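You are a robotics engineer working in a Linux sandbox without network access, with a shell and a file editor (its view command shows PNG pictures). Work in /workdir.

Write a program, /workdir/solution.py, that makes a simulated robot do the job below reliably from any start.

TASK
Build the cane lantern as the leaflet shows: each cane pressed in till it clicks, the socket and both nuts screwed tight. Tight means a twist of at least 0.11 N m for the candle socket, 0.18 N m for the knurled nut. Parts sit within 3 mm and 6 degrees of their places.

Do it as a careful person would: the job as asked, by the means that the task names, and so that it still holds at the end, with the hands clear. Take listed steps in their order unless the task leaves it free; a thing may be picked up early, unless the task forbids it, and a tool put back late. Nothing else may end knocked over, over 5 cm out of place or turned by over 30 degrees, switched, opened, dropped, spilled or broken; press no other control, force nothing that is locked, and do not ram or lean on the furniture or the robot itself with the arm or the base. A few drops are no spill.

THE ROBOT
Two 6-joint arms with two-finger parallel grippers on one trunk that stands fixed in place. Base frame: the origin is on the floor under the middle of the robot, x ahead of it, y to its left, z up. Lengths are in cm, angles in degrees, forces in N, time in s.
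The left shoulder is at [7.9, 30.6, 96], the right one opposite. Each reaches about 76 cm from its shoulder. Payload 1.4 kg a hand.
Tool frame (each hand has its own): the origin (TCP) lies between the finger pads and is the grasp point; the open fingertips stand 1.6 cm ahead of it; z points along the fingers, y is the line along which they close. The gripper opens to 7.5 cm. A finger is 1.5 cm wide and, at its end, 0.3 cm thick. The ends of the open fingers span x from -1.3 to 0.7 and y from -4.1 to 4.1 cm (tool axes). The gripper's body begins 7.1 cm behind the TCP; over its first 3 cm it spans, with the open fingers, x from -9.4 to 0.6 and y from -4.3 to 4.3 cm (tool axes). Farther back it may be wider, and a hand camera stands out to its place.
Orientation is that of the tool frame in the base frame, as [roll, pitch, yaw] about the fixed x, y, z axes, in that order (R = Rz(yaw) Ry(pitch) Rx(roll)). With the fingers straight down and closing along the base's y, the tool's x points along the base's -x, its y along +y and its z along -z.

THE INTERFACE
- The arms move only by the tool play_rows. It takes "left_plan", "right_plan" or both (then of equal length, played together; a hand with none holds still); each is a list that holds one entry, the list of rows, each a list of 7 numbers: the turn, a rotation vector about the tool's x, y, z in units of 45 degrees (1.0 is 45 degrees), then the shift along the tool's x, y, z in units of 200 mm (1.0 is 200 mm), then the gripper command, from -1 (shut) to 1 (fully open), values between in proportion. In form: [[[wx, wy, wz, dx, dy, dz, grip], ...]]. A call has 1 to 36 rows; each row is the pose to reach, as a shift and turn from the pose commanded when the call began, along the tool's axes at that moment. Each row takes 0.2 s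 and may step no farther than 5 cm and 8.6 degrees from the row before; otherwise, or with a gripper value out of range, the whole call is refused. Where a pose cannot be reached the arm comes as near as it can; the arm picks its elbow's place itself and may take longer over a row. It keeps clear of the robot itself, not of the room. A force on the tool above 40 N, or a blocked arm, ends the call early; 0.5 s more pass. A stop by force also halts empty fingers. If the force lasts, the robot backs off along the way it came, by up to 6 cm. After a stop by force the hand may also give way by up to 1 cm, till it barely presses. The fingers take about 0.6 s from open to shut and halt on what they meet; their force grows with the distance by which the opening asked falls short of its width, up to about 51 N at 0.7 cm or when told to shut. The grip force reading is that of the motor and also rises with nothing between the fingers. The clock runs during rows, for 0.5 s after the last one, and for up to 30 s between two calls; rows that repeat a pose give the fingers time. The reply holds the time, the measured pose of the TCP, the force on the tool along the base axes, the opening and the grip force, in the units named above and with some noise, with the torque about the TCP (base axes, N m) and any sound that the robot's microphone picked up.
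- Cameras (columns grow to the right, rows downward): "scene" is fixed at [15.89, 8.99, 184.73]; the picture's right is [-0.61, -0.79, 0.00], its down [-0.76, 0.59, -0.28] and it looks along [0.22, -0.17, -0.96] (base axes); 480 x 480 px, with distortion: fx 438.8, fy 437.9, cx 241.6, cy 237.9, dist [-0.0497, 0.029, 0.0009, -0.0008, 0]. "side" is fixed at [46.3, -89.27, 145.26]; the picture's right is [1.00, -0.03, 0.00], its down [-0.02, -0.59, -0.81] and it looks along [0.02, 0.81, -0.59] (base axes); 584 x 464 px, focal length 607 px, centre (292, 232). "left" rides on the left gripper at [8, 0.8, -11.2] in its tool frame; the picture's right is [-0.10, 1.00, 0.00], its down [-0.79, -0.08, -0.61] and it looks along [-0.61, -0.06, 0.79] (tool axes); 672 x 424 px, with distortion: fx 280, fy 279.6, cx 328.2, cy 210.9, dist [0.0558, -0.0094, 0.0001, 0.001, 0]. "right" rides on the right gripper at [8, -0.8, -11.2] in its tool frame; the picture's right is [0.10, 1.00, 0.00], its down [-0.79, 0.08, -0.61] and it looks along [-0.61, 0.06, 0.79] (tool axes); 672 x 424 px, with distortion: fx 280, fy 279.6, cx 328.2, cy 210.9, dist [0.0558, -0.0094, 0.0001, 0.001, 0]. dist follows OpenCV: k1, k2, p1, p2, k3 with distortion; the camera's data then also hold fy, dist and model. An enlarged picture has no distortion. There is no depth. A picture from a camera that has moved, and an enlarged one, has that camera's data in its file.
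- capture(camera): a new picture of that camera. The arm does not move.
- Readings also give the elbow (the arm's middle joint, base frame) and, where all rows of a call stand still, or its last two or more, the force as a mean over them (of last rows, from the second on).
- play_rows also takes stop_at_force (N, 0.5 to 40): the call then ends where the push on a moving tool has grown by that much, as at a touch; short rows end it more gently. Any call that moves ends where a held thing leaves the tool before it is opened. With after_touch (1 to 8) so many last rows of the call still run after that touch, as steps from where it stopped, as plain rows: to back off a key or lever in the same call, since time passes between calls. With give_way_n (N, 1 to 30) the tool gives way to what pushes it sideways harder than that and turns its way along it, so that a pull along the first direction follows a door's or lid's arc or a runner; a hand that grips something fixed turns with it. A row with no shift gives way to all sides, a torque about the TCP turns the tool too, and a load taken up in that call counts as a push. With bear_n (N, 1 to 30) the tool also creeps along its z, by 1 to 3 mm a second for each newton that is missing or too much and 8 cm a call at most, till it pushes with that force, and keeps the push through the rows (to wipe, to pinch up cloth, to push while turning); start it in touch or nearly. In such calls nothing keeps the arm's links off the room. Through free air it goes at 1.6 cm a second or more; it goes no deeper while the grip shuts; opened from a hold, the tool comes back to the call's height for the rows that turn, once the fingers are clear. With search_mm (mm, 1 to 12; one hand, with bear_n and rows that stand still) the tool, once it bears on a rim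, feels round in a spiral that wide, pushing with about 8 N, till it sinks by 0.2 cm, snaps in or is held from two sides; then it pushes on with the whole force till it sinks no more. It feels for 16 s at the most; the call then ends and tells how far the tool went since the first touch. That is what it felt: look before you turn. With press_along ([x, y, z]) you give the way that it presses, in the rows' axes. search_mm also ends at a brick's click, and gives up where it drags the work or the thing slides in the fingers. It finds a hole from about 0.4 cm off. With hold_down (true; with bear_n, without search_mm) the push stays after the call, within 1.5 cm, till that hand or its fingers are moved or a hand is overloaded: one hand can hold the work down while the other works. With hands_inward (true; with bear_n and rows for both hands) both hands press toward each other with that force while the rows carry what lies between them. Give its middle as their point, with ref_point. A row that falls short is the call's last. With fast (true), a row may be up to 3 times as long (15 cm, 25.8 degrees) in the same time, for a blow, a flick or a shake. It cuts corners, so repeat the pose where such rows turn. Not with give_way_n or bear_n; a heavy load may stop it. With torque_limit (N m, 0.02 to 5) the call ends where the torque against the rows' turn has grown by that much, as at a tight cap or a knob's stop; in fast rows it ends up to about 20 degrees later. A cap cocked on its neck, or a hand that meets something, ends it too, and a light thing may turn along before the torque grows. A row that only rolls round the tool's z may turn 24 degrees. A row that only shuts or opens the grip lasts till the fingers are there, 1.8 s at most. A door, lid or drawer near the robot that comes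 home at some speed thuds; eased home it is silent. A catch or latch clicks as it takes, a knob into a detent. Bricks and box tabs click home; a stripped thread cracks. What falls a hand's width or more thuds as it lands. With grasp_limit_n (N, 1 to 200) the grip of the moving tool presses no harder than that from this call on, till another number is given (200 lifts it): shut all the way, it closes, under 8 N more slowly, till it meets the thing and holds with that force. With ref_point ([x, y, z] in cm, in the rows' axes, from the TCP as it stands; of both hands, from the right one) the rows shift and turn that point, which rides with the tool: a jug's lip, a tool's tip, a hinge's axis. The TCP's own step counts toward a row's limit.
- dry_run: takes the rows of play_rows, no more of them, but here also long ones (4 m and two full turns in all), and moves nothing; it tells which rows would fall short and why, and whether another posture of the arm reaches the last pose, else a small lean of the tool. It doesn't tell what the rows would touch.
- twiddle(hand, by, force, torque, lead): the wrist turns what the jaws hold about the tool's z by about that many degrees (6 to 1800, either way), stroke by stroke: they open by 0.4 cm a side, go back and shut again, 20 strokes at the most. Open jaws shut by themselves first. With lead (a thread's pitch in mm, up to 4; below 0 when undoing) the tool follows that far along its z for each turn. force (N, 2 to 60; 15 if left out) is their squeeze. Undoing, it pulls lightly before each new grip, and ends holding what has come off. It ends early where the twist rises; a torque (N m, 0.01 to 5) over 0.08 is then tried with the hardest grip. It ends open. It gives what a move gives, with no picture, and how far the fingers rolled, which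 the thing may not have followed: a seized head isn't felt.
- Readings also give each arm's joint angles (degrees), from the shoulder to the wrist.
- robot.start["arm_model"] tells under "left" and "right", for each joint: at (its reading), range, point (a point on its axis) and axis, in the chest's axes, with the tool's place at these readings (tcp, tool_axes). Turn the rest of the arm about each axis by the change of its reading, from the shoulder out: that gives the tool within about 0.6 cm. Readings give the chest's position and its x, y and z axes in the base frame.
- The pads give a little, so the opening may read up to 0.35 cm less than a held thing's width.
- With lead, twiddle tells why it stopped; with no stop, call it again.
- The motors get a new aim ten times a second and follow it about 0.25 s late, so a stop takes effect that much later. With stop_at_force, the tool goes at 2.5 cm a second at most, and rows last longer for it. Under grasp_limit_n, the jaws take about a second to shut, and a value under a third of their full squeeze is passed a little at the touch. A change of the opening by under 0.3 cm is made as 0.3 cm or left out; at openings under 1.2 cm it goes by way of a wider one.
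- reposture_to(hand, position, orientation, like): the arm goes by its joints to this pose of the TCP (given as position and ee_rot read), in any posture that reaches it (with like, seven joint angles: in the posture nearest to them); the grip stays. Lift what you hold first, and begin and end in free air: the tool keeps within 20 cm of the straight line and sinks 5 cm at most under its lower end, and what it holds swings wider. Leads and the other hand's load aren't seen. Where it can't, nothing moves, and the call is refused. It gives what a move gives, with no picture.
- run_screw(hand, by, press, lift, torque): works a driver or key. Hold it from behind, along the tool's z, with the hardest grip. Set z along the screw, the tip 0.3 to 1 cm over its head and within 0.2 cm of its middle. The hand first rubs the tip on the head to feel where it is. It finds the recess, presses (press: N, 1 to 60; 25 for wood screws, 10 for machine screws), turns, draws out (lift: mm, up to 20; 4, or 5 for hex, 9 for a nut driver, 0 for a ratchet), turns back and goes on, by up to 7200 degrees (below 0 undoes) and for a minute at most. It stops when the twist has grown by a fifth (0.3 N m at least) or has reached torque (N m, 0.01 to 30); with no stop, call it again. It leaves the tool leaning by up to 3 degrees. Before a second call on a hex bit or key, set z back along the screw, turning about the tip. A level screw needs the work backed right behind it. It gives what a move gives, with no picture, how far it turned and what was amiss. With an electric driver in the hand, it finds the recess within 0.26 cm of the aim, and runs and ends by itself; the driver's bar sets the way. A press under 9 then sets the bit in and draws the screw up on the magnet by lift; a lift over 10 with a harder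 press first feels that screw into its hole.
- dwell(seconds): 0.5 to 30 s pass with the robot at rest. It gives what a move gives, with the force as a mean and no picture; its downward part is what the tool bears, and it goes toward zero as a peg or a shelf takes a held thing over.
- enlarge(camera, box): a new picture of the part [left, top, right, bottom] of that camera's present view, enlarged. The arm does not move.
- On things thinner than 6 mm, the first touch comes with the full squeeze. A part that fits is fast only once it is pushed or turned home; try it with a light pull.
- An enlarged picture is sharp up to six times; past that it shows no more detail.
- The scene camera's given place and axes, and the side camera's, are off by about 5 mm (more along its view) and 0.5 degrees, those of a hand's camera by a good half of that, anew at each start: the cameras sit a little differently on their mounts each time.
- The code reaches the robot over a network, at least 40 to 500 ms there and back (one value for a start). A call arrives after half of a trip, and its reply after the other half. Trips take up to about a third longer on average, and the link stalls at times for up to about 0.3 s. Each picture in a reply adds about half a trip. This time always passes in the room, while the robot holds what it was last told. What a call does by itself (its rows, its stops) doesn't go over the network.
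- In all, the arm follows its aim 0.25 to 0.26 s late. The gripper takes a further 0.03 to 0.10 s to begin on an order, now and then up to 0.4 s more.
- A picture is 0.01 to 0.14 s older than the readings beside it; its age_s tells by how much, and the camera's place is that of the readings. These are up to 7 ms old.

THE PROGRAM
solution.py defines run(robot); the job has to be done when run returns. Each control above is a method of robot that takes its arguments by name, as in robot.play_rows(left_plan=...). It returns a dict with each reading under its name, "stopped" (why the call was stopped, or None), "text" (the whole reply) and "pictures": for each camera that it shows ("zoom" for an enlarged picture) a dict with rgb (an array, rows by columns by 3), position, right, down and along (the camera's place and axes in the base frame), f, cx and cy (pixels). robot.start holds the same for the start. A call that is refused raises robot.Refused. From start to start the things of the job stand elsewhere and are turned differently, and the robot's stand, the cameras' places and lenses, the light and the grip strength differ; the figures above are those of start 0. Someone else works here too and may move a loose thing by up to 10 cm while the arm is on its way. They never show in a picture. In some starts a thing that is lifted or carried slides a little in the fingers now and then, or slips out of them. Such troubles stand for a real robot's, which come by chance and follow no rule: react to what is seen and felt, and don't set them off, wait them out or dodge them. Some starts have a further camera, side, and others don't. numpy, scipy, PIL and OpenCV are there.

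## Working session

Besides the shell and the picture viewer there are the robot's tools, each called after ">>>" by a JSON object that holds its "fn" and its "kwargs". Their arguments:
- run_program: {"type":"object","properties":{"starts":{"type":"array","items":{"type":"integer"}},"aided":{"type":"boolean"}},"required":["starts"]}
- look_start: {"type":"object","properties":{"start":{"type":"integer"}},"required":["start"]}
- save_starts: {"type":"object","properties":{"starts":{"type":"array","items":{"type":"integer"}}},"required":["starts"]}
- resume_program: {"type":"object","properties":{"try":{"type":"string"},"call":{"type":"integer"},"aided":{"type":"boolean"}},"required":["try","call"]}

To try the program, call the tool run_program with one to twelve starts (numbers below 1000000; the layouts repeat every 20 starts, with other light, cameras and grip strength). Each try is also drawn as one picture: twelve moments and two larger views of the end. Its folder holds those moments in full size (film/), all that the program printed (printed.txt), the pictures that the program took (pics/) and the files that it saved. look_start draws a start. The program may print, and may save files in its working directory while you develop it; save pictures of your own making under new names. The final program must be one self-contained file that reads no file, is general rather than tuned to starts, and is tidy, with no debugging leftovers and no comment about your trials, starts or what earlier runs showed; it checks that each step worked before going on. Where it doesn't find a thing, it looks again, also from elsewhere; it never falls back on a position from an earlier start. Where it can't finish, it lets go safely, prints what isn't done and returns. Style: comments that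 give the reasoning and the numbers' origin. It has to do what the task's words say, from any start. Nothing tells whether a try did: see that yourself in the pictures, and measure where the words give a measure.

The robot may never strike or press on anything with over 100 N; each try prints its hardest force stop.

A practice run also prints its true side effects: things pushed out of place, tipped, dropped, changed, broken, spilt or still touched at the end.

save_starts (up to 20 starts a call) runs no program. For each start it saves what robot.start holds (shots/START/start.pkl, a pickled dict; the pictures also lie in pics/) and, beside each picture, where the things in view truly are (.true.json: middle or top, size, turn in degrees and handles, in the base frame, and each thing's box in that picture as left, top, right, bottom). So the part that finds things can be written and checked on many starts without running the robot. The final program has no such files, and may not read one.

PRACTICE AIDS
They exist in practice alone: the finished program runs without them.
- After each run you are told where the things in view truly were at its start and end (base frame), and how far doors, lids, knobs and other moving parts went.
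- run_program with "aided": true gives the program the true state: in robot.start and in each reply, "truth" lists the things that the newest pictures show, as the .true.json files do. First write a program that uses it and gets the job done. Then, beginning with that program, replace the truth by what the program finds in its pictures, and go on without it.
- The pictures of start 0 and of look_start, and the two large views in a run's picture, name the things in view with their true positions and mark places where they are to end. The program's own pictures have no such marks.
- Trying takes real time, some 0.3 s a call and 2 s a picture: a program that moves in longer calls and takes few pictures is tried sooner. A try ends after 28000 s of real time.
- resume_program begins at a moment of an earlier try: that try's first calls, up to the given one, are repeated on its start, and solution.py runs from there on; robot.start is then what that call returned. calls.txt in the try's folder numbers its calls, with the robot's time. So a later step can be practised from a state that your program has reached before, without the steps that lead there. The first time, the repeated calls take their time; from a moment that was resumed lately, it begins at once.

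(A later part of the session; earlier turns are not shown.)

```bash
cd /workdir && cat src/a_geom.py src/b_parts.py src/c_view.py
```

```text
"""Build the cane lantern: socket, candle, glass, twelve canes, ring and two nuts.

Lengths are in cm and angles in degrees unless a name says otherwise.  Poses are 4x4 matrices in the base
frame.  The scene camera finds the parts to about a centimetre.  Everything finer is seen by the hand that does
the work, by fitting a part's outline to an enlarged picture shortly before it is taken or put down.
"""
from collections import namedtuple
from contextlib import contextmanager, suppress
from functools import lru_cache, partial
from itertools import product

import cv2
import numpy as np
from scipy.ndimage import gaussian_filter1d
from scipy.spatial import ConvexHull

UP = np.array([0.0, 0.0, 1.0])


class Setback(Exception):
    """A step did not work; whoever catches this looks again and has another go."""


class Lost(Setback):
    """A thing is not where it was last seen, so the whole table has to be looked over."""

    def __init__(self, name):
        super().__init__('the %s is not where it was' % name)
        self.name = name


# ---------------------------------------------------------------- geometry

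def rot(vector):
    """The rotation matrix of a rotation vector in degrees."""
    return cv2.Rodrigues(np.radians(np.asarray(vector, float)))[0]


def rotvec(R):
    return np.degrees(cv2.Rodrigues(np.ascontiguousarray(R))[0].ravel())


def squared_up(M):
    """The rotation nearest to a matrix of rounded axes."""
    U, _, V = np.linalg.svd(M)
    return U @ V


def frame(position=(0, 0, 0), R=None):
    T = np.eye(4)
    T[:3, 3] = position
    if R is not None:
        T[:3, :3] = R
    return T


def inv(T):
    return frame(-T[:3, :3].T @ T[:3, 3], T[:3, :3].T)


def carried(T, points):
    return np.asarray(points, float) @ T[:3, :3].T + T[:3, 3]


def nudged(T, step):
    """T shifted by step[:3] and turned about its own origin by step[3:], both along the base axes."""
    return frame(T[:3, 3] + step[:3], rot(step[3:6]) @ T[:3, :3])


def gap_to(T, goal):
    """The step that nudges T onto goal."""
    return np.r_[goal[:3, 3] - T[:3, 3], rotvec(goal[:3, :3] @ T[:3, :3].T)]


def raised(T, height):
    return frame(T[:3, 3] + height * UP, T[:3, :3])


def upright(position, yaw=0.0):
    return frame(position, rot(yaw * UP))


def bearing(vector):
    return np.degrees(np.arctan2(vector[1], vector[0]))


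def toward(angle):
    a = np.radians(angle)
    return np.stack([np.cos(a), np.sin(a), 0 * a], -1)


def wrapped(angle, period=360.0):
    return (angle + period / 2) % period - period / 2


def tilt_of(T):
    return np.degrees(np.arccos(np.clip(T[2, 2], -1, 1)))


def flat_distance(a, b):
    return np.linalg.norm((np.asarray(a) - b)[..., :2], axis=-1)


def hand_pose(position, heading, lean=0.0):
    """Fingers down and closing level, leaning forward by lean; the camera looks along heading."""
    return frame(position, rot(heading * UP) @ rot([0, -lean, 0]) @ np.diag([-1.0, 1.0, -1.0]))


def heading_of(T):
    return bearing(T[:3, 1]) - 90


# ---------------------------------------------------------------- the parts

# Pictures are turned into three tones (see tones_of).  A material is the mix of them that steps down by about 1
# from a part to what lies behind it.
WOOD = (1.2, 0.0, 0.0)
BRASS = (0.0, 4.0, 0.0)
WAX = (4.0, 0.0, 0.7)
PANE = (-1.0, 35.0, 0.0)
SHADE = (0.0, 0.0, -1.5)
NOTHING = (0.0, 0.0, 0.0)


class Shape:
    """A part as upright barrels (x, y, radius, bottom, top, material) and holes (x, y, radius, z, material).

    The origin is the middle of its underside.  Screens are barrels that hide edges but are not fitted.  A rack
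    also has a wooden block (length, width, height).  A fallen part has its upright shape and that one's pose (laid).
    """

    def __init__(self, barrels=(), holes=(), screens=(), block=None, laid=None):
        self.barrels, self.holes, self.screens = list(barrels), list(holes), list(screens)
        self.block, self.laid = block, laid

    def __add__(self, other):
        return Shape(self.barrels + other.barrels, self.holes + other.holes, self.screens + other.screens, self.block, self.laid)

    def at(self, offset):
        x, y, z = offset
        shifted = [[(a + x, b + y, r, low + z, high + z, m) for a, b, r, low, high, m in group]
                   for group in (self.barrels, self.screens)]
        return Shape(shifted[0], [(a + x, b + y, r, h + z, m) for a, b, r, h, m in self.holes], shifted[1])

    def as_screen(self):
        return Shape(screens=self.barrels + self.screens)

    def fallen(self):
        """This barrel on its side, with its foot toward +x.  For the room that it takes, it is a row of upright ones."""
        _, _, radius, low, high, material = self.barrels[0]
        half = (low + high) / 2
        row = [(x, 0, radius, 0, 2 * radius, material) for x in np.linspace(radius / 2 - half, half - radius / 2, 9)]
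        return Shape(row, laid=(self, frame([half, 0, radius], rot([0, -90, 0]))))

    @property
    def solids(self):
        return self.barrels or self.screens  # an empty rack has only its block

    @property
    def radius(self):
        return max(np.hypot(x, y) + r for x, y, r, *_ in self.solids)

    @property
    def height(self):
        return max(barrel[4] for barrel in self.solids)

    def hull(self, margin, levels=2):
        """Points round the part, with a margin, less than a cane's width apart."""
        return np.vstack([[x, y, z] + (r + margin) * toward(np.linspace(0, 360, max(12, int(8 * r)), endpoint=False))
                          for x, y, r, low, high, _ in self.solids for z in np.linspace(low, high, levels)])


# Sizes were measured in enlarged pictures.  Foot and ring share 14 stations; the posts stand at 0 and 7.
PLATE_RADIUS, RING_BORE, STATION_RADIUS = 7.8, 4.6, 6.2
FOOT_TOP, STUD_TOP, RING_HEIGHT, POST_SHOULDER, POST_TOP = 1.8, 2.62, 1.4, 7.6, 10.0
CANE_RADIUS, CANE_LENGTH, CANE_SEAT = 0.45, 8.2, 0.6  # a cane ends as high above the table in rack and foot
RACK_TOP, RACK_PITCH, RACK_SIZE = 2.55, 3.8, (23.8, 3.0)
STATION_ANGLES = np.arange(14) * 360 / 14
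STATIONS = STATION_RADIUS * toward(STATION_ANGLES)
POSTS = (0, 7)
HOLES = [k for k in range(14) if k not in POSTS]

# The outlines end where the chamfers begin, a little short of the faces.
POST = Shape([(0, 0, 0.64, FOOT_TOP, POST_SHOULDER, BRASS), (0, 0, 0.39, POST_SHOULDER, POST_TOP - 0.05, BRASS)])
POST_ENDS = STATIONS[list(POSTS), None] + np.linspace(9.2, 9.8, 7)[:, None] * UP  # brass, with or without ring and nuts
PLATE = Shape([(0, 0, 7.78, 0.2, FOOT_TOP - 0.15, WOOD)], screens=[(0, 0, 0.4, FOOT_TOP, STUD_TOP, BRASS)])
BARE_FOOT = PLATE + POST.at(STATIONS[0]) + POST.at(STATIONS[7])
FOOT_HOLE = Shape(holes=[(0, 0, 0.45, FOOT_TOP - 0.05, SHADE)])
FOOT = sum((FOOT_HOLE.at(STATIONS[k]) for k in HOLES), BARE_FOOT)
RING = Shape([(0, 0, 7.78, 0.1, RING_HEIGHT - 0.1, WOOD)],
             [(x, y, 0.49, RING_HEIGHT - 0.15, SHADE) for x, y, _ in STATIONS])
RING_WALL = Shape(screens=[(x, y, 1.65, 0, RING_HEIGHT, WOOD) for x, y, _ in STATION_RADIUS * toward(np.arange(0, 360, 12))])
CANE = Shape([(0, 0, CANE_RADIUS, 0.22, CANE_LENGTH - 0.22, WOOD)])
SOCKET = Shape([(0, 0, 2.39, 0, 0.23, BRASS), (0, 0, 1.38, 0.4, 2.95, BRASS)])
CANDLE = Shape([(0, 0, 1.1, 0, 3.35, WAX)])
GLASS = Shape([(0, 0, 2.78, 0, 7.6, PANE)])
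NUT = Shape([(0, 0, 1.27, 0.1, 1.2, BRASS), (0, 0, 0.7, 1.2, 1.65, BRASS)])

RACK_PLACES = np.array([[(k - 2.5) * RACK_PITCH, 0, CANE_SEAT] for k in range(6)])


def rack_with(places):
    """A rack with canes in these of its six places.  For what it hides, its block is a row of screens."""
    block = Shape(screens=[(x, 0, 1.6, 0, RACK_TOP, WOOD) for x in np.linspace(-10.6, 10.6, 15)], block=(*RACK_SIZE, RACK_TOP))
    empty = Shape(holes=[(0, 0, 0.48, RACK_TOP - CANE_SEAT, SHADE)])
    return sum(((CANE if k in places else empty).at(place) for k, place in enumerate(RACK_PLACES)), block)


FULL_RACK = rack_with(range(6))
FALLEN = 'fallen-'
SHAPES = {'foot': FOOT, 'ring': RING, 'socket': SOCKET, 'candle': CANDLE, 'glass': GLASS, 'nut': NUT, 'cane': CANE,
          FALLEN + 'cane': CANE.fallen(), FALLEN + 'glass': GLASS.fallen()}

# How a part is taken: the height of the fingertips on it, its width there, the opening that clears it, the squeeze
# and its weight (N); where it is pinched, from which headings, and the turn after which it looks the same.
# The foot is carried by a post and the ring by its wall, both with the pads across the lever of their weight.
Grasp = namedtuple('Grasp', 'tip width opening force weight pinch headings period', defaults=[np.zeros(3), (0,), 0])
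GRASPS = {'foot': Grasp(5.6, 1.3, 3.2, 200, 4.0, STATIONS[0], (90, 65, 115, -90, -65, -115), 180),
          'ring': Grasp(0.3, 3.2, 4.6, 200, 1.0, STATIONS[0], (90, -90), 360 / 14),
          'socket': Grasp(1.3, 2.8, 4.2, 30, 0.8), 'candle': Grasp(2.2, 2.2, 3.8, 15, 0.1),
          'glass': Grasp(5.4, 5.6, 7.5, 15, 0.8), 'nut': Grasp(0.45, 2.6, 4.0, 30, 0.5),
          'cane': Grasp(6.5, 0.9, 2.2, 200, 0.0),
          FALLEN + 'cane': Grasp(0.0, 0.9, 2.6, 200, 0.0, np.array([-2.2, 0, 0]), (0,), 180),
          FALLEN + 'glass': Grasp(1.9, 5.6, 7.5, 15, 0.8, np.array([-1.2, 0, 0]), (0,), 180)}

# How a part goes onto the lantern: its seat's height over the table, how far above that it would land on a miss
# (mouth), and how far above it a light push leaves it once it has gone in (rest).  The slanting view of a hand's
# camera puts the seat a little too near, by ahead.  twist is the least that the task calls tight, in N m.
Fitting = namedtuple('Fitting', 'seat mouth rest ahead twist', defaults=[0.1, 0])
FITTINGS = {'socket': Fitting(FOOT_TOP, STUD_TOP - FOOT_TOP, 0.37, 0.17, 0.11),
            'candle': Fitting(FOOT_TOP + 1.45, 1.55, 0.0), 'glass': Fitting(FOOT_TOP, 0.4, 0.0),
            'cane': Fitting(CANE_SEAT, FOOT_TOP - CANE_SEAT, 0.1),
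            'ring': Fitting(POST_SHOULDER, POST_TOP - POST_SHOULDER, 0.0, 0.04),
            'nut': Fitting(POST_SHOULDER + RING_HEIGHT, 1.0, 0.75, 0.04, 0.18)}
INTO_RACK = Fitting(CANE_SEAT, RACK_TOP - CANE_SEAT, 0.0)


def kind_of(name):
    return name.split()[0]


def grasp_of(name):
    return GRASPS[kind_of(name)]

# ---------------------------------------------------------------- pictures

class View:
    """A picture with its camera."""

    def __init__(self, picture, pose=None):
        self.rgb = picture.get('rgb')
        self.pose = self.stated_pose(picture) if pose is None else pose
        self.f = np.array([picture['f'], picture.get('fy', picture['f'])], float)
        self.centre = np.array([picture['cx'], picture['cy']], float)
        self.dist = np.array(picture.get('dist', [0] * 5), float)
        self.size = np.array(self.rgb.shape[1::-1])
        self.gripper = []  # corner points of its body and of each finger, if the camera rides on a hand
        self._tones = None

    @staticmethod
    def stated_pose(picture):
        axes = np.array([picture['right'], picture['down'], picture['along']], float).T
        return frame(picture['position'], squared_up(axes))

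    @property
    def tones(self):
        if self._tones is None:
            self._tones = tones_of(cv2.GaussianBlur(self.rgb.astype(np.float32), (0, 0), 1.0))
        return self._tones

    def project(self, points):
        X = (np.asarray(points, float) - self.pose[:3, 3]) @ self.pose[:3, :3]
        depth = np.maximum(X[..., 2], 0.5)
        x, y = X[..., 0] / depth, X[..., 1] / depth
        if self.dist.any():
            k1, k2, p1, p2, k3 = self.dist
            r = np.minimum(x * x + y * y, 2.5)  # beyond the picture's corners the polynomial would fold back
            g = 1 + r * (k1 + r * (k2 + r * k3))
            x, y = x * g + 2 * p1 * x * y + p2 * (r + 2 * x * x), y * g + p1 * (r + 2 * y * y) + 2 * p2 * x * y
        return np.stack([x, y], -1) * self.f + self.centre

    def shows(self, pixels, margin=0):
        return np.all((pixels >= margin) & (pixels <= self.size - 1 - margin), axis=-1)

    def covered(self, pixels):
        """Which pixels show the gripper."""
        hidden = np.zeros(len(pixels), bool)
        for corners in self.gripper:
            sides = ConvexHull(self.project(corners)).equations
            hidden |= np.all(pixels @ sides[:, :2].T + sides[:, 2] < 0, 1)
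        return hidden

    def clear(self, points):
        """Which points lie in the picture and not behind the gripper."""
        pixels = self.project(points)
        return self.shows(pixels, 4) & ~self.covered(pixels)

    def pixels_per_cm(self, point):
        return self.f[0] / max((point - self.pose[:3, 3]) @ self.pose[:3, 2], 1.0)

    def box_round(self, points):
        """The part of the picture that holds these points, or None if they are out of sight."""
        pixels = self.project(points)
        low, high = np.maximum(pixels.min(0), 0), np.minimum(pixels.max(0), self.size)
        return [int(v) for v in np.r_[low, high]] if np.all(high - low > 12) else None


WARM, GREEN, LIGHT = 0, 1, 2


def tones_of(rgb):
    """Log colour ratios, which shade and exposure hardly change, and log brightness.

    Against the blue-grey table WARM is about +1 for wood and brass and +0.2 for the candle.  GREEN is about
    +0.3 for brass, -0.05 for wood and +0.03 for the glass.
    """
    r, g, b = np.log(np.moveaxis(rgb, -1, 0) + 8)
    return np.stack([r - b, g - (r + b) / 2, (r + g) / 2], -1).astype(np.float32)


def sampled(image, pixels):
    pixels = pixels.astype(np.float32)
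    return cv2.remap(image, pixels[..., 0], pixels[..., 1], cv2.INTER_LINEAR, borderMode=cv2.BORDER_REPLICATE)
```

```bash
cd /workdir && cat src/d_fit.py src/e_arm.py
```

```text
# ---------------------------------------------------------------- fitting a part's outline to a picture

def ray_hits(eye, points, barrel, margin):
    """Where the rays from eye through points enter a barrel: 1 at the point itself, inf for a miss."""
    x, y, radius, low, high = barrel[:5]
    start, ray = eye[:2] - [x, y], points - eye
    a, b = np.sum(ray[:, :2] ** 2, 1) + 1e-9, ray[:, :2] @ start
    square = b * b - a * (start @ start - (radius + margin) ** 2)
    half = np.sqrt(np.maximum(square, 0)) / a
    levels = (np.array([[low - margin], [high + margin]]) - eye[2]) / (ray[:, 2] + 1e-9)
    enter, leave = np.maximum(-b / a - half, levels.min(0)), np.minimum(-b / a + half, levels.max(0))
    return np.where((square > 0) & (enter < leave), enter, np.inf)


def block_outline(half, eye):
    """The edges of a block, of these half sizes, that lie between a face that eye sees and one that it does not."""
    middle, axes = half[2] * UP, np.eye(3)
    for axis, first, second in product(range(3), (-1, 1), (-1, 1)):
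        faces = np.array([first * axes[axis - 1], second * axes[axis - 2]])
        facing = faces @ (eye - middle) > np.abs(faces) @ half
        if facing[0] != facing[1]:
            points = middle + faces.sum(0) * half + np.arange(0.2 - half[axis], half[axis], 0.25)[:, None] * axes[axis]
            yield points, 0 * points + axes[axis], 0 * points + faces.sum(0)


def outline(shape, eye):
    """Points on the edges that are seen from eye, with their tangents, outward directions and materials."""
    def circle(x, y, radius, z):
        out = toward(np.linspace(0, 360, int(np.clip(30 * radius, 20, 120)), endpoint=False))
        return [x, y, z] + radius * out, np.cross(UP, out), out

    if shape.laid:
        part, pose = shape.laid
        points, along, out, materials = outline(part, carried(inv(pose), eye))
        points, seen = carried(pose, points), np.ones(len(points), bool)
        for screen in shape.screens:
            seen &= ray_hits(eye, points, screen, 0.1) > 0.96
        return points[seen], along[seen] @ pose[:3, :3].T, out[seen] @ pose[:3, :3].T, materials[seen]
    edges = []
    for index, (x, y, radius, low, high, material) in enumerate(shape.barrels):
        for z, side in ((high, -1), (low, 1)):  # from above, the far half of the top and the near half of the base
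            points, along, out = circle(x, y, radius, z)
            seen = side * np.sum((eye - points) * out, 1) > 0
            edges.append((points[seen], along[seen], out[seen], material, index))
        distance = flat_distance(eye, [x, y, 0])
        heights = np.arange(low + 0.1, high, 0.2)[:, None]
        for side in (-1, 1) if distance > radius else ():
            out = toward(bearing(eye - [x, y, 0]) + side * np.degrees(np.arccos(radius / distance)))
            points = [x, y, 0] + radius * out + heights * UP
            edges.append((points, 0 * points + UP, 0 * points + out, material, index))
    edges += [(*circle(*hole[:4]), hole[4], -1) for hole in shape.holes]
    if shape.block:
        edges += [(*edge, WOOD, -1) for edge in block_outline(np.array(shape.block) / 2, eye)]

    points, along, out = (np.vstack([edge[k] for edge in edges]) for k in range(3))
    materials = np.vstack([np.tile(edge[3], (len(edge[0]), 1)) for edge in edges])
    owner = np.concatenate([np.full(len(edge[0]), edge[4]) for edge in edges])
    seen = np.ones(len(points), bool)
    for index, barrel in enumerate(shape.barrels + shape.screens):
        in_front = ray_hits(eye, points, barrel, 0.1) < 0.96
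        alike = (owner >= 0) & np.all(materials == barrel[5], 1) & (ray_hits(eye, points, barrel, 0.05) < np.inf)
        seen &= (owner == index) | ~(in_front | alike)
    return points[seen], along[seen], out[seen], materials[seen]


class Fit:
    """The pose at which a shape matches a picture, starting from a guess that may be reach cm off.

    spread holds how far the pose may be expected to differ from the guess: three shifts and three turns, along
    and about the axes of the frame `about` (the part's own if none is given).  support is the share of the
    outline in sight that has an edge on it.
    """

    def __init__(self, view, shape, guess, spread, reach, about=None):
        self.view, self.shape, self.guess, self.spread = view, shape, guess, np.array(spread, float)
        self.about = guess if about is None else about
        self.step = np.zeros(6)
        self.scale = view.pixels_per_cm(carried(guess, shape.height / 2 * UP))
        self.support, self.count = 0.0, 0
        if not self.trace():
            return
        span = min(reach, 0.25 + reach / 5)
        if reach > span:
            self.adjust(self.normals @ self.best_shift(reach), np.ones(self.count), reach)
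        for span in (span, span, max(span / 2, 0.15), 0.15, 0.1):
            if not self.trace():
                return
            self.adjust(*self.find_edges(span), span / 4)
        if self.trace():
            offsets, weights = self.find_edges(0.2)
            self.on_edge = (weights > 0.5) & (np.abs(offsets) < 0.8 + 0.05 * self.scale)
            self.support = self.on_edge.mean()

    def pose_at(self, step):
        return self.about @ frame(step[:3], rot(step[3:])) @ inv(self.about) @ self.guess

    @property
    def pose(self):
        return self.pose_at(self.step)

    def trace(self):
        """Project the outline at the present pose; False if too little of it is in sight."""
        view, pose = self.view, self.pose
        points, along, out, materials = outline(self.shape, carried(inv(pose), view.pose[:3, 3]))
        pixels, ahead, outside = (view.project(carried(pose, points + 0.01 * d)) for d in (0, along, out))
        normals = (ahead - pixels)[:, ::-1] * [1, -1]
        normals /= np.linalg.norm(normals, axis=1)[:, None] + 1e-12
        normals *= np.sign(np.sum(normals * (outside - pixels), 1))[:, None]
        seen = view.clear(carried(pose, points))
        self.points, self.pixels, self.normals, self.materials = points[seen], pixels[seen], normals[seen], materials[seen]
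        self.count = seen.sum()
        return self.count >= 12

    def best_shift(self, reach):
        """The shift in the picture that puts most of the outline on edges, tried in a shrunken copy."""
        shrink = min(1.0, (3 + 8 / reach) / self.scale)
        small = cv2.GaussianBlur(cv2.resize(self.view.tones, None, fx=shrink, fy=shrink, interpolation=cv2.INTER_AREA), (0, 0), 1)
        steps = np.arange(-int(reach * self.scale * shrink), int(reach * self.scale * shrink) + 1)
        shifts = np.stack(np.meshgrid(steps, steps), -1).reshape(-1, 2)
        places = (self.pixels[:, None] + 0.5) * shrink - 0.5 + shifts
        drop = sampled(small, places - self.normals[:, None]) - sampled(small, places + self.normals[:, None])
        score = np.clip(np.einsum('nsc,nc->ns', drop, self.materials), -0.1, 0.5).mean(0)
        return shifts[np.argmax(score * (1 - 0.1 * np.sum(shifts ** 2, 1) / steps[-1] ** 2))] / shrink

    def find_edges(self, span):
        """How many pixels outward of each outline point the clearest edge lies, and a weight for it."""
        blur = max(1.0, 0.025 * self.scale, 0.1 * span * self.scale)
        pitch = blur / 3
        rim = 8  # samples at either end that only feed the smoothing
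        half = int(span * self.scale / pitch) + 1
        offsets = np.arange(-half - rim, half + rim + 1) * pitch
        line = self.pixels[:, None] + self.normals[:, None] * offsets[:, None]
        beside = self.normals[:, None, ::-1] * [1, -1] * blur
        tones = np.mean([sampled(self.view.tones, line + k * beside) for k in (-1.5, 0, 1.5)], 0)
        profile = np.einsum('nsc,nc->ns', tones, self.materials)
        drop = -gaussian_filter1d(profile, 3, order=1)[:, rim:-rim] * 3 * np.hypot(1, 1.4 / blur) * np.sqrt(2 * np.pi)
        offsets = offsets[rim:-rim]
        peak = np.argmax((drop * (1 - 0.5 * (offsets / offsets[-1]) ** 2))[:, 1:-1], 1) + 1
        before, top, after = (drop[np.arange(len(peak)), peak + k] for k in (-1, 0, 1))
        between = np.clip((before - after) / np.minimum(2 * (before - 2 * top + after), -1e-9), -1, 1)
        return offsets[peak] + between * pitch, np.clip(top / 0.3, 0, 1) ** 2

    def adjust(self, offsets, weights, tolerance):
        """Move the pose so that the outline goes out by offsets, heeding misses beyond tolerance (cm) less."""
        def misses(step):
            moved = self.view.project(carried(self.pose_at(step), self.points)) - self.pixels
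            return (np.sum(moved * self.normals, 1) - offsets) / self.scale

        # Neighbouring points err alike, so the whole outline counts as 20 measurements of 0.03 cm each.
        worth = weights * 20 / self.count / max(0.03, tolerance / 2) ** 2
        for _ in range(4):
            miss = misses(self.step)
            slopes = np.stack([misses(self.step + 0.01 * unit) - miss for unit in np.eye(6)], 1) / 0.01
            weighted = slopes.T * worth / (1 + (miss / tolerance) ** 2)
            self.step = self.step - np.linalg.solve(weighted @ slopes + np.diag(self.spread ** -2),
                                                    weighted @ miss + self.step / self.spread ** 2)


# ---------------------------------------------------------------- one arm

JOINTS = [0, 1, 3, 4, 5, 6]  # the third of the seven listed joints never moves
SPRINGS = np.radians([80, 80, 80, 10, 10, 10])  # N m per degree that a joint lags, from pressing on a table
MID_POSTURE = np.array([20.0, 35, 85, 55, 90, 0])  # the joint angles over the middle of the table
FULL_OPENING = 7.5
PINCH = np.array([0, 0, 1.0])  # parts are taken with their axis through this point, 0.6 behind the fingertips


def pinching(point, heading, lean):
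    """The hand pose that has an upright axis between the pads and the fingers' lowest corner level with point."""
    above = 0.6 * (np.cos(np.radians(lean)) + abs(np.sin(np.radians(lean))))
    return hand_pose(point + above * UP, heading, lean) @ frame(-PINCH)


# A finger in slices: z in the tool frame, x of its back edge (the front edge is at 0.6), and its inner and outer
# faces as distances from the pad.  The ends are from the robot's description, the rest is from pictures.
FINGER = np.array([[1.6, -0.6, 0.0, 0.3], [-0.7, -2.55, 0.0, 0.7], [-4.9, -6.2, 0.5, 2.2], [-7.1, -9.4, 0.8, 2.4]])
BODY = np.array(list(product((-9.4, 0.8), (-4.4, 4.4), (-6.5, -10.1))))  # its corners, the fingers' slides included


def finger_corners(opening, side, margin):
    return np.array([[x, side * (opening / 2 + y), z + margin] for z, back, inner, outer in FINGER
                     for x in (back - margin, 0.6 + margin) for y in (inner - margin, outer + margin)])


@lru_cache(None)
def hand_points(opening):
    """Points on fingers, body and camera, in the tool frame."""
    points = []
    for z in np.arange(1.6, -7.2, -0.58):
        back, inner, outer = (np.interp(-z, -FINGER[:, 0], FINGER[:, k]) for k in (1, 2, 3))
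        points += [[x, side * (opening / 2 + y), z] for x in np.linspace(back, 0.6, 3 + int(-back))
                   for y in (inner, outer) for side in (-1, 1)]
    points += [[x, y, -7.1] for x in np.linspace(-9.4, 0.6, 9) for y in np.linspace(-4.3, 4.3, 8)]
    points += [[x, y, -10.1] for x in (-9.4, 0.6) for y in np.linspace(-4.3, 4.3, 8)]
    points += [[x, y, -11.2] + 1.6 * side * axis for x, y in ((8, -0.8), (8, 0.8)) for axis in np.eye(3) for side in (-1, 1)]
    points += [[x, 0, -11.2] for x in (2, 3.5, 5)]
    return np.array(points)


class Arm:
    """Moves one arm to true poses.

    The readings are off by some degrees: each joint has an offset that changes slowly with its angle and load.
    Once the offsets and the camera's seat are known, poses are converted between "as read" and "true" both ways.
    """

    def __init__(self, robot, side):
        self.robot, self.side = robot, side
        start, model = robot.start, robot.start['arm_model'][side]
        chest = frame(start['chest position'], squared_up(np.array(start['chest axes']).T))
        self.rest = np.array(model['at'])[JOINTS]
        self.limits = np.array(model['range'], float)[JOINTS]
        self.pivots = carried(chest, np.array(model['point'])[JOINTS])
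        self.axes = np.array(model['axis'])[JOINTS] @ chest[:3, :3].T
        self.axes /= np.linalg.norm(self.axes, axis=1)[:, None]
        self.rest_tool = chest @ frame(model['tcp'], squared_up(np.array(model['tool_axes']).T))
        self.shoulder = self.pivots[0]
        self.outward = np.sign(self.shoulder[1])
        self.offset_terms = np.zeros((4, 6))
        self.opening = FULL_OPENING
        self.middle = 0.0  # the y at which the fingers really meet, learned from looking at what they hold
        self.name = None  # the part between the fingers
        self.load, self.held = None, None  # once it is lifted: its shape, and its pose in the tool frame
        self.origin = None  # the poses of hand and part where it was taken
        self.weight = 0.0
        self.trail = np.zeros(6)
        self.heard = ''
        self.take_readings(start)
        self.command = self.read.copy()
        self.lens = start['pictures'][side]
        # The camera's seat is from the robot's description; the places stated with pictures are some mm off.
        axes = np.array([[-0.098 * self.outward, 0.995, 0], [-0.787, -0.078 * self.outward, -0.612],
                         [-0.609, -0.060 * self.outward, 0.791]])
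        self.stated_seat = frame([8, 0.8 * self.outward, -11.2], squared_up(axes.T))
        self.seat = self.stated_seat.copy()

    # Kinematics

    def forward(self, q):
        """The tool's pose, and its Jacobian in cm and degrees per degree."""
        R, t, axes, pivots = np.eye(3), np.zeros(3), [], []
        for axis, pivot, angle in zip(self.axes, self.pivots, q - self.rest):
            axes.append(R @ axis)
            pivots.append(R @ pivot + t)
            turn = rot(axis * angle)
            t, R = t + R @ (pivot - turn @ pivot), R @ turn
        T = frame(t, R) @ self.rest_tool
        return T, np.vstack([np.radians(np.cross(axes, T[:3, 3] - pivots)).T, np.transpose(axes)])

    def solve(self, T):
        """Joint angles for a pose, and how far (cm, or 3 degrees) they fall short of it."""
        swing = bearing(T[:3, 3] - self.shoulder)
        q = np.r_[swing * self.axes[0, 2], MID_POSTURE[1:]]
        seed, jacobian = self.forward(q)
        q[5] = wrapped(heading_of(T) - heading_of(seed)) * np.sign(jacobian[5, 5])
        weight = np.array([1, 1, 1, 0.35, 0.35, 0.35])
        for _ in range(30):
            q = np.clip(q, *self.limits.T)
            now, jacobian = self.forward(q)
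            miss, jacobian = gap_to(now, T) * weight, jacobian * weight[:, None]
            if np.linalg.norm(miss) < 0.003:
                break
            step = np.linalg.solve(jacobian.T @ jacobian + 1e-4 * np.eye(6), jacobian.T @ miss)
            q = q + step * min(1, 25 / np.abs(step).max())
        return q, np.linalg.norm(miss)

    def leeway(self, q):
        """Degrees left to the nearest joint stop at these readings, less 2 for the model's error.

        A wrist that is bent farther than it reads meets its stop early, and the hand then swings out.  The elbow
        is straight at about 15 degrees, and a nearly straight arm is hard to steer.
        """
        room = np.minimum(q - self.limits[:, 0], self.limits[:, 1] - q) - 2
        return min(room.min(), room[3] - 2.5 * self.offsets(q)[3], q[2] - 24)

    def slack(self, T):
        """The leeway at a true pose; negative out of reach."""
        q, miss = self.solve(T)
        if miss > 0.05:
            return -miss
        q = q - self.offsets(q)
        # The further bounds keep upper arm, forearm and hand off the trunk, as dry runs show it.
        nearest = flat_distance(carried(T, [[8, 0, -11.2], [-9, 0, -8], [0, 0, -20]]), np.zeros(3)).min()
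        return min(self.leeway(q), 2 * min(66 - q[0], q[1] + 22, 143 - q[2] - max(q[0] - 5, 0) / 2), 4 * (nearest - 19))

    def can_follow(self, command):
        q, miss = self.solve(command)
        return miss < 0.01 and self.leeway(q) > -2

    def offset_basis(self, q):
        """What a joint's offset may follow: nothing, its angle (twice), and the lever that gravity has on it."""
        angle = np.radians(q - MID_POSTURE)
        return np.array([np.ones(6), np.sin(angle), np.cos(angle) - 1, 3 * self.forward(q)[1][2]])

    def offsets(self, q):
        return np.sum(self.offset_terms * self.offset_basis(q), 0)

    def as_true(self, read, q):
        return self.forward(q + self.offsets(q))[0] @ inv(self.forward(q)[0]) @ read

    def as_read(self, T):
        q = self.solve(T)[0]
        return self.forward(q - self.offsets(q - self.offsets(q)))[0] @ inv(self.forward(q)[0]) @ T

    def sprung(self, command, force, point):
        """The command that, with the tool held at the given one, exerts force (N) at a point of the tool frame."""
        q = self.solve(command)[0]
        now, jacobian = self.forward(q)
        moment = np.cross(now[:3, :3] @ point, force)
        torques = (np.degrees(jacobian[:3]).T @ force + jacobian[3:].T @ moment) / 100
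        return self.forward(q + torques / SPRINGS)[0] @ inv(now) @ command

    def command_for(self, goal):
        command = self.as_read(goal)
        return command if self.load is None else self.sprung(command, self.weight * UP, self.held[:3, 3])

    # Readings

    def take_readings(self, reply):
        roll, pitch, yaw = reply[self.side + '_ee_rot']
        self.read = frame(reply[self.side + '_position'], rot([0, 0, yaw]) @ rot([0, pitch, 0]) @ rot([roll, 0, 0]))
        self.q = np.array(reply[self.side + '_joint angles'])[JOINTS]
        self.width = reply[self.side + '_width']
        self.twist = reply[self.side + '_moment'][2]
        self.met_twist = 'torque' in (reply.get('stopped') or '')
        self.heard += reply.get('heard') or ''
        self.reply = reply

    @property
    def pose(self):
        return self.as_true(self.read, self.q)

    def bulk(self):
        """Points on the hand and on what it holds, in the tool frame."""
        points = hand_points(round(max(self.opening, self.width), 1))
        return points if self.load is None else np.vstack([points, carried(self.held, self.load.hull(0))])

    def look(self, points=None):
        """A picture from the hand's camera at its true pose, enlarged round the points if some are given."""
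        box = None if points is None else self.view_from(self.pose, self.width).box_round(points)
        if box is None:
            picture = self.robot.capture(camera=self.side)['pictures'][self.side]
        else:
            picture = self.robot.enlarge(camera=self.side, box=box)['pictures']['zoom']
        return self.view_from(self.pose, self.width, picture)

    def view_from(self, pose, opening, picture=None):
        view = View(picture or self.lens, pose @ self.seat)
        view.gripper = [carried(pose, corners) for corners in (BODY, *(finger_corners(opening, side, 0.2) for side in (-1, 1)))]
        return view

    # Moves

    def play(self, commands, openings=None, **options):
        """Play commands (poses as read), one a row, with the opening asked in each row.  False if it was stopped."""
        openings = [self.opening] * len(commands) if openings is None else openings
        for first in range(0, len(commands), 36):
            part = commands[first:first + 36]
            steps = [inv(self.command) @ T for T in part]
            rows = [np.r_[rotvec(s[:3, :3]) / 45, s[:3, 3] / 20, 2 * w / FULL_OPENING - 1].tolist()
                    for s, w in zip(steps, openings[first:])]
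            self.take_readings(self.robot.play_rows(**{self.side + '_plan': [rows]}, **options))
            self.command, self.opening = part[-1], openings[first + len(part) - 1]
            fell_short = 'out of reach' in self.reply['text'] and np.linalg.norm((self.read - self.command)[:3, 3]) > 1.5
            if self.reply['stopped'] or fell_short:
                self.command = self.read.copy()
                if not self.met_twist:
                    self.restate_command()
                return False
        return True

    def restate_command(self):
        """Rows count from the robot's commanded pose, which is unknown after a move was cut short: name it outright."""
        position, orientation, angles = (self.reply[self.side + key] for key in ('_position', '_ee_rot', '_joint angles'))
        with suppress(self.robot.Refused):
            self.take_readings(self.robot.reposture_to(hand=self.side, position=position, orientation=orientation, like=angles))

    @staticmethod
    def line(start, goal, speed):
        """Rows along a straight line, at speed in cm/s; a row lasts 0.2 s and may turn by 8.6 degrees."""
        gap = gap_to(start, goal)
        count = int(max(1, np.ceil(np.linalg.norm(gap[:3]) / (0.2 * speed)), np.ceil(np.linalg.norm(gap[3:]) / 8)))
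        return [nudged(start, gap * k / count) for k in range(1, count + 1)]

    def sweep(self, start, goal, speed):
        """Rows that turn all joints evenly, which keeps clear of their stops, lifted where that way would sag."""
        (a, _), (b, _) = self.solve(start), self.solve(goal)
        ends = [gap_to(self.forward(q)[0], T) for q, T in ((a, start), (b, goal))]
        way = [nudged(self.forward(a + (b - a) * s)[0], ends[0] * (1 - s) + ends[1] * s) for s in np.linspace(0, 1, 201)]
        gaps = np.array([gap_to(*pair) for pair in zip(way, way[1:])])
        effort = np.cumsum(np.maximum(np.linalg.norm(gaps[:, :3], axis=1) / (0.2 * speed), np.linalg.norm(gaps[:, 3:], axis=1) / 7))
        count, rows = int(np.ceil(effort[-1])), []
        for k in 1 + np.searchsorted(effort, effort[-1] * np.arange(1, count) / max(count, 1)):
            sag = np.interp(k, [0, 200], [start[2, 3], goal[2, 3]]) - way[k][2, 3]
            while sag > 0.3 and not self.can_follow(raised(way[k], sag)):
                sag -= 0.5
            rows.append(raised(way[k], max(sag, 0)))
        return rows + [goal]

    def way_up(self, pose, rise):
        """Poses that lead up from this one, drawn in as far as reach demands."""
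        if self.slack(raised(pose, rise)) >= 0:
            return [raised(pose, rise)]
        inward, way, count = toward(bearing(self.shoulder - pose[:3, 3])), [pose], max(int(np.ceil(rise / 2)), 1)
        for _ in range(count):
            above = raised(way[-1], rise / count)
            drawn_in = (frame(above[:3, 3] + by * inward, above[:3, :3]) for by in np.arange(0, 6, 0.25))
            way.append(next((T for T in drawn_in if self.slack(T) >= 0), above))
        return way[1:]

    def run_rows(self, commands):
        if not self.play(commands):
            raise Setback('a move was cut short')

    def move(self, *goals, speed=16.0, opening=None):
        """Go through true poses and let the arm come to rest.  Short or upright stretches are straight."""
        rows = [self.command]
        for goal in map(self.command_for, goals):
            gap = gap_to(rows[-1], goal)
            straight = np.linalg.norm(gap[:2]) < 4 and np.linalg.norm(gap[3:]) < 10
            rows += (self.line if straight else self.sweep)(rows[-1], goal, speed)
        if opening is not None:
            self.opening = opening
        self.trail = np.r_[0, 0, 0.25, 0, 0, 0]  # friction keeps a slowly sinking hand this far above its command
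        self.run_rows(rows[1:] + rows[-1:] * (2 + int(speed / 6)))

    @property
    def tip(self):
        """The frame on the tool that is steered: the load's underside, or else the point between the pads."""
        return frame(PINCH) if self.load is None else frame(self.held[:3, 3])

    def aimed(self, goal):
        """The command for a true pose that allows for the way the tool trails its commands."""
        return nudged(self.command_for(goal) @ self.tip, -self.trail) @ inv(self.tip)

    def steer(self, goal, learn=True):
        """A slow, short move.  Returns how far off it ends, and in free air makes up half of that next time:
        the joints stick and slip by about a millimetre, so that a full correction would overshoot."""
        target = self.aimed(goal)
        self.run_rows(self.line(self.command, target, 3) + [target])
        miss = gap_to(goal @ self.tip, self.pose @ self.tip)
        if learn:
            if np.linalg.norm(miss[:3]) > 2:
                raise Setback('the hand does not follow')
            self.trail = self.trail + np.clip(0.5 * miss, -0.4, 0.4)
        return miss[:3]

    def settle(self, goal, aside=0.08, height=np.inf):
        """Steer to a goal again and again till the tool is that close to it."""
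        for _ in range(5):
            miss = self.steer(goal)
            if np.linalg.norm(miss[:2]) < aside and abs(miss[2]) < height:
                break

    def press(self, goal, force):
        """Push the load, which is stopped at goal, straight down with a force in N."""
        target = self.sprung(self.aimed(goal), -force * UP, self.tip[:3, 3])
        self.run_rows(self.line(self.command, target, 3) + [target] * 3)

    def grip(self, opening, force=None):
        options = {} if force is None else {'grasp_limit_n': force}
        self.play([self.command] * 2, [opening] * 2, **options)
```

```bash
cd /workdir && cat src/f_survey.py
```

```text
# ---------------------------------------------------------------- finding the parts on the table

class TopView:
    """The table as seen from straight above, pieced together from enlarged pictures of one camera."""

    CELL = 0.25
    LEVEL = 1.2  # drawn for this height above the table, about the middle of the flat parts

    def __init__(self, views, table, shoulders):
        self.eye, self.table = views[0].pose[:3, 3], table
        x, y = np.meshgrid(np.arange(15, 95, self.CELL), np.arange(-70, 70, self.CELL), indexing='ij')
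        self.grid = np.stack([x, y, 0 * x + table + self.LEVEL], -1)
        tones, depth = np.zeros(self.grid.shape, np.float32), np.zeros(x.shape)
        for view in views:
            pixels = view.project(self.grid)
            inside = np.minimum(pixels, view.size - 1 - pixels).min(-1).clip(0, 10) * view.f[0]
            better = (inside > depth) & ~view.covered(pixels.reshape(-1, 2)).reshape(x.shape)
            tones[better] = sampled(cv2.GaussianBlur(view.tones, (0, 0), 1.0), pixels)[better]
            depth[better] = inside[better]

        middle = (depth > 0) & (np.abs(x - 55) < 18) & (np.abs(y) < 45)  # most of this is bare table
        self.warm, self.green, self.light = np.moveaxis(tones - np.median(tones[middle], 0), -1, 0)
        plain = (depth > 0) & (np.abs(self.warm) < 0.07) & (np.abs(self.green) < 0.04) & (np.abs(self.light) < 0.45)
        _, labels, stats, _ = cv2.connectedComponentsWithStats(self.opened(plain, 1.5), connectivity=4)
        self.top = self.filled(labels == 1 + np.argmax(stats[1:, cv2.CC_STAT_AREA]))
        self.in_sight = depth > 0
        self.timber = (self.warm > 0.35) & self.top
        self.brass = self.timber & (self.green > 0.075)
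        self.unclaimed = self.top.copy()
        self.likely = np.min([flat_distance(self.grid, s) for s in shoulders], 0) < 76  # the arms' reach

    def opened(self, mask, size):
        return cv2.morphologyEx(mask.astype(np.uint8), cv2.MORPH_OPEN, np.ones([int(size / self.CELL) | 1] * 2))

    @staticmethod
    def filled(mask):
        hull = cv2.convexHull(cv2.findNonZero(mask.astype(np.uint8)))
        return cv2.fillConvexPoly(np.zeros(mask.shape, np.uint8), hull, 1) > 0

    def distance_to(self, mask):
        return cv2.distanceTransform((~mask).astype(np.uint8), cv2.DIST_L2, 5) * self.CELL

    def along_ray(self, points, height):
        """Where the camera's rays through these points pass a height above the table."""
        ray = np.asarray(points, float) - self.eye
        return self.eye + ray * (self.table + height - self.eye[2]) / ray[..., 2:]

    def cells(self, points):
        """The (column, row) at which points are drawn."""
        return (self.along_ray(points, self.LEVEL) - self.grid[0, 0])[..., 1::-1] / self.CELL

    def bare(self, points):
        """Whether points at the table's height lie on its top and in front of the leaflet."""
        return sampled((self.top & self.likely).astype(np.float32), self.cells(points)[None])[0]

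    def mean_over(self, image, region):
        """At each cell, the mean of the image over a region of offsets (x, y) from it."""
        span = np.arange(-15, 15.01, self.CELL)
        kernel = region(*np.meshgrid(span, span, indexing='ij')).astype(np.float32)
        return cv2.filter2D(image.astype(np.float32), -1, kernel / kernel.sum(), borderType=cv2.BORDER_CONSTANT)

    def band(self, image, inner, outer):
        return self.mean_over(image, lambda x, y: (np.hypot(x, y) >= inner) & (np.hypot(x, y) < outer))

    def best(self, score, least, shape, height=LEVEL):
        """The place on the table with the highest score, which is then claimed; None if it is under least."""
        score = np.where(self.unclaimed & self.likely, cv2.GaussianBlur(score, (0, 0), 1), -np.inf)
        cell = np.unravel_index(np.argmax(score), score.shape)
        if score[cell] < least:
            return None
        pose = upright(np.r_[self.along_ray(self.grid[cell], height)[:2], self.table])
        self.claim(shape, pose)
        return pose

    def claim(self, shape, pose):
        drawn = np.zeros(self.top.shape, np.uint8)
        for barrel in shape.barrels + shape.screens:
            corners = self.cells(carried(pose, Shape([barrel]).hull(0.5)))
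            cv2.fillConvexPoly(drawn, cv2.convexHull(np.int32(np.round(corners))), 1)
        self.unclaimed &= drawn == 0

    def rack(self, side):
        length, width = np.array(RACK_SIZE) / 2
        inside = self.mean_over(self.timber, lambda x, y: (np.abs(x) < length) & (np.abs(y) < width))
        around = self.mean_over(self.timber, lambda x, y: (np.abs(x) < length + 2) & (np.abs(y) < width + 1.5))
        return self.best(np.where(self.grid[..., 1] * side > 0, 1.5 * inside - around, 0), 0.55, FULL_RACK)

    def foot(self, shape):
        """A wooden disc that is not hollow.  Once the ring is on, that is what shows, and it is drawn larger."""
        height = max(high for _, _, radius, _, high, _ in shape.barrels if radius > RING_BORE) - 0.8
        bore, rim = np.array([RING_BORE, PLATE_RADIUS]) * (1 + height / (self.eye[2] - self.table))
        inside = np.minimum(2 * self.band(self.timber, 0, bore), self.band(self.timber, bore, rim))
        pose = self.best(inside - self.band(self.timber, rim, rim + 1.5), 0.5, Shape(), height)
        if pose is None:
            return None
        posts = (STATIONS[list(POSTS), None] + np.linspace(2.5, 9, 14)[:, None] * UP)
        brass = cv2.GaussianBlur(self.brass.astype(np.float32), (0, 0), 2)
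        turned = [pose @ upright(0, yaw) for yaw in range(0, 180, 2)]
        pose = max(turned, key=lambda T: sampled(brass, self.cells(carried(T, posts))).sum())
        self.claim(shape, pose)
        return pose

    def ring(self):
        timber = self.timber & self.unclaimed
        score = (self.band(timber, RING_BORE, PLATE_RADIUS) - self.band(timber, 0, RING_BORE)
                 - 0.5 * self.band(timber, PLATE_RADIUS, PLATE_RADIUS + 1.5))
        return self.best(score, 0.6, RING, 0.7)

    def leave_out_leaflets(self):
        """The leaflet's drawings pass for parts.  They are the large wooden patches left, and all behind them."""
        timber = cv2.morphologyEx((self.timber & self.unclaimed).astype(np.uint8), cv2.MORPH_CLOSE, np.ones((5, 5)))
        _, labels, stats, _ = cv2.connectedComponentsWithStats(self.opened(timber, 1.0))
        wooden = np.bincount(labels.ravel(), ~self.brass.ravel()) * self.CELL ** 2
        drawings = (wooden > 15)[labels] & (labels > 0)
        self.likely &= self.distance_to(np.logical_or.accumulate(drawings, 0)) > 2.5

    def brass_disc(self, shape, height):
        """A socket or a nut.  The other kit's washer lies between them in size, so the rim must be where it belongs."""
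        brass, radius = self.brass & self.unclaimed, shape.radius
        clear = self.band(self.in_sight & ~brass, radius + 0.2, radius + 0.7)
        return self.best(self.band(brass, 0, radius - 0.1) + clear - 1, 0.55, shape, height)

    def drab(self):
        """The cells that hold no strong colour."""
        return self.distance_to((np.abs(self.warm) > 0.4) | (np.abs(self.green) > 0.07) | ~self.top) > 0.6

    def candle(self):
        """A pale spot that, unlike the leaflet's paper, stands out from the table on every side."""
        pale = self.drab() * (self.warm + 0.15 * self.light.clip(0))
        sides = [self.mean_over(pale, lambda x, y, d=d: np.hypot(x - d[0], y - d[1]) < 0.8)
                 for d in 3 * toward(np.arange(0, 360, 45))]
        return self.best(self.band(pale, 0, 1.9) - np.max(sides, 0), 0.03, CANDLE, CANDLE.height / 2)

    def up_along(self, image, heights):
        """At each cell, the mean of the image where the camera sees these heights above it."""
        return np.mean([sampled(image, self.cells(self.grid + (z - self.LEVEL) * UP)) for z in heights], 0)

    def tint(self):
        """The faint green of glass, and the cells in which it can be told."""
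        usable = self.drab() & self.unclaimed
        return usable * self.green.clip(-0.01, 0.03), usable

    def glass(self):
        """Only its wall shows: rings at several heights."""
        tint, usable = self.tint()
        wall, share = (self.up_along(self.band(image, GLASS.radius - 0.5, GLASS.radius), np.linspace(0.5, 7.1, 7))
                       for image in (tint, usable))
        return self.best(wall / np.maximum(share, 0.6) - self.band(tint, 6, 9), 0.011, GLASS)

    def stray_wood(self):
        return (self.timber & ~self.brass & self.unclaimed).astype(np.float32)

    def cane(self):
        wood = self.stray_wood()
        return self.best(self.up_along(wood, np.linspace(0.7, 7.5, 9)) - self.band(wood, 1, 2), 0.3, CANE)

    def fallen(self, image, least, shape):
        """A bar of a fallen part's size, at any turn."""
        def bar(yaw, margin):
            (c, s, _), (length, width) = toward(yaw), (shape.laid[0].height / 2 + margin, shape.height / 2 + margin)
            return self.mean_over(image, lambda x, y: (np.abs(c * x + s * y) < length) & (np.abs(c * y - s * x) < width))

        yaws = np.arange(0, 180, 7.5)
        scores = np.array([bar(yaw, 0) - bar(yaw, 1.5) / 2 for yaw in yaws])
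        pose = self.best(scores.max(0), least, Shape(), shape.height / 2)
        if pose is None:
            return None
        column, row = np.int32(np.round(self.cells(pose[:3, 3] + shape.height / 2 * UP)))
        return pose @ upright(0, yaws[np.argmax(scores[:, row, column])])

    def other_things(self):
        """Barrels over whatever else stands on the table, as tall as the other kit's pegs."""
        odd = self.opened((np.abs(self.warm) > 0.15) & self.unclaimed & (self.distance_to(~self.top) > 1), 1.0)
        lattice = (slice(None, None, 6),) * 2
        return [(x, y, 1.0, self.table, self.table + 10) for x, y, _ in self.grid[lattice][odd[lattice] > 0]]
```

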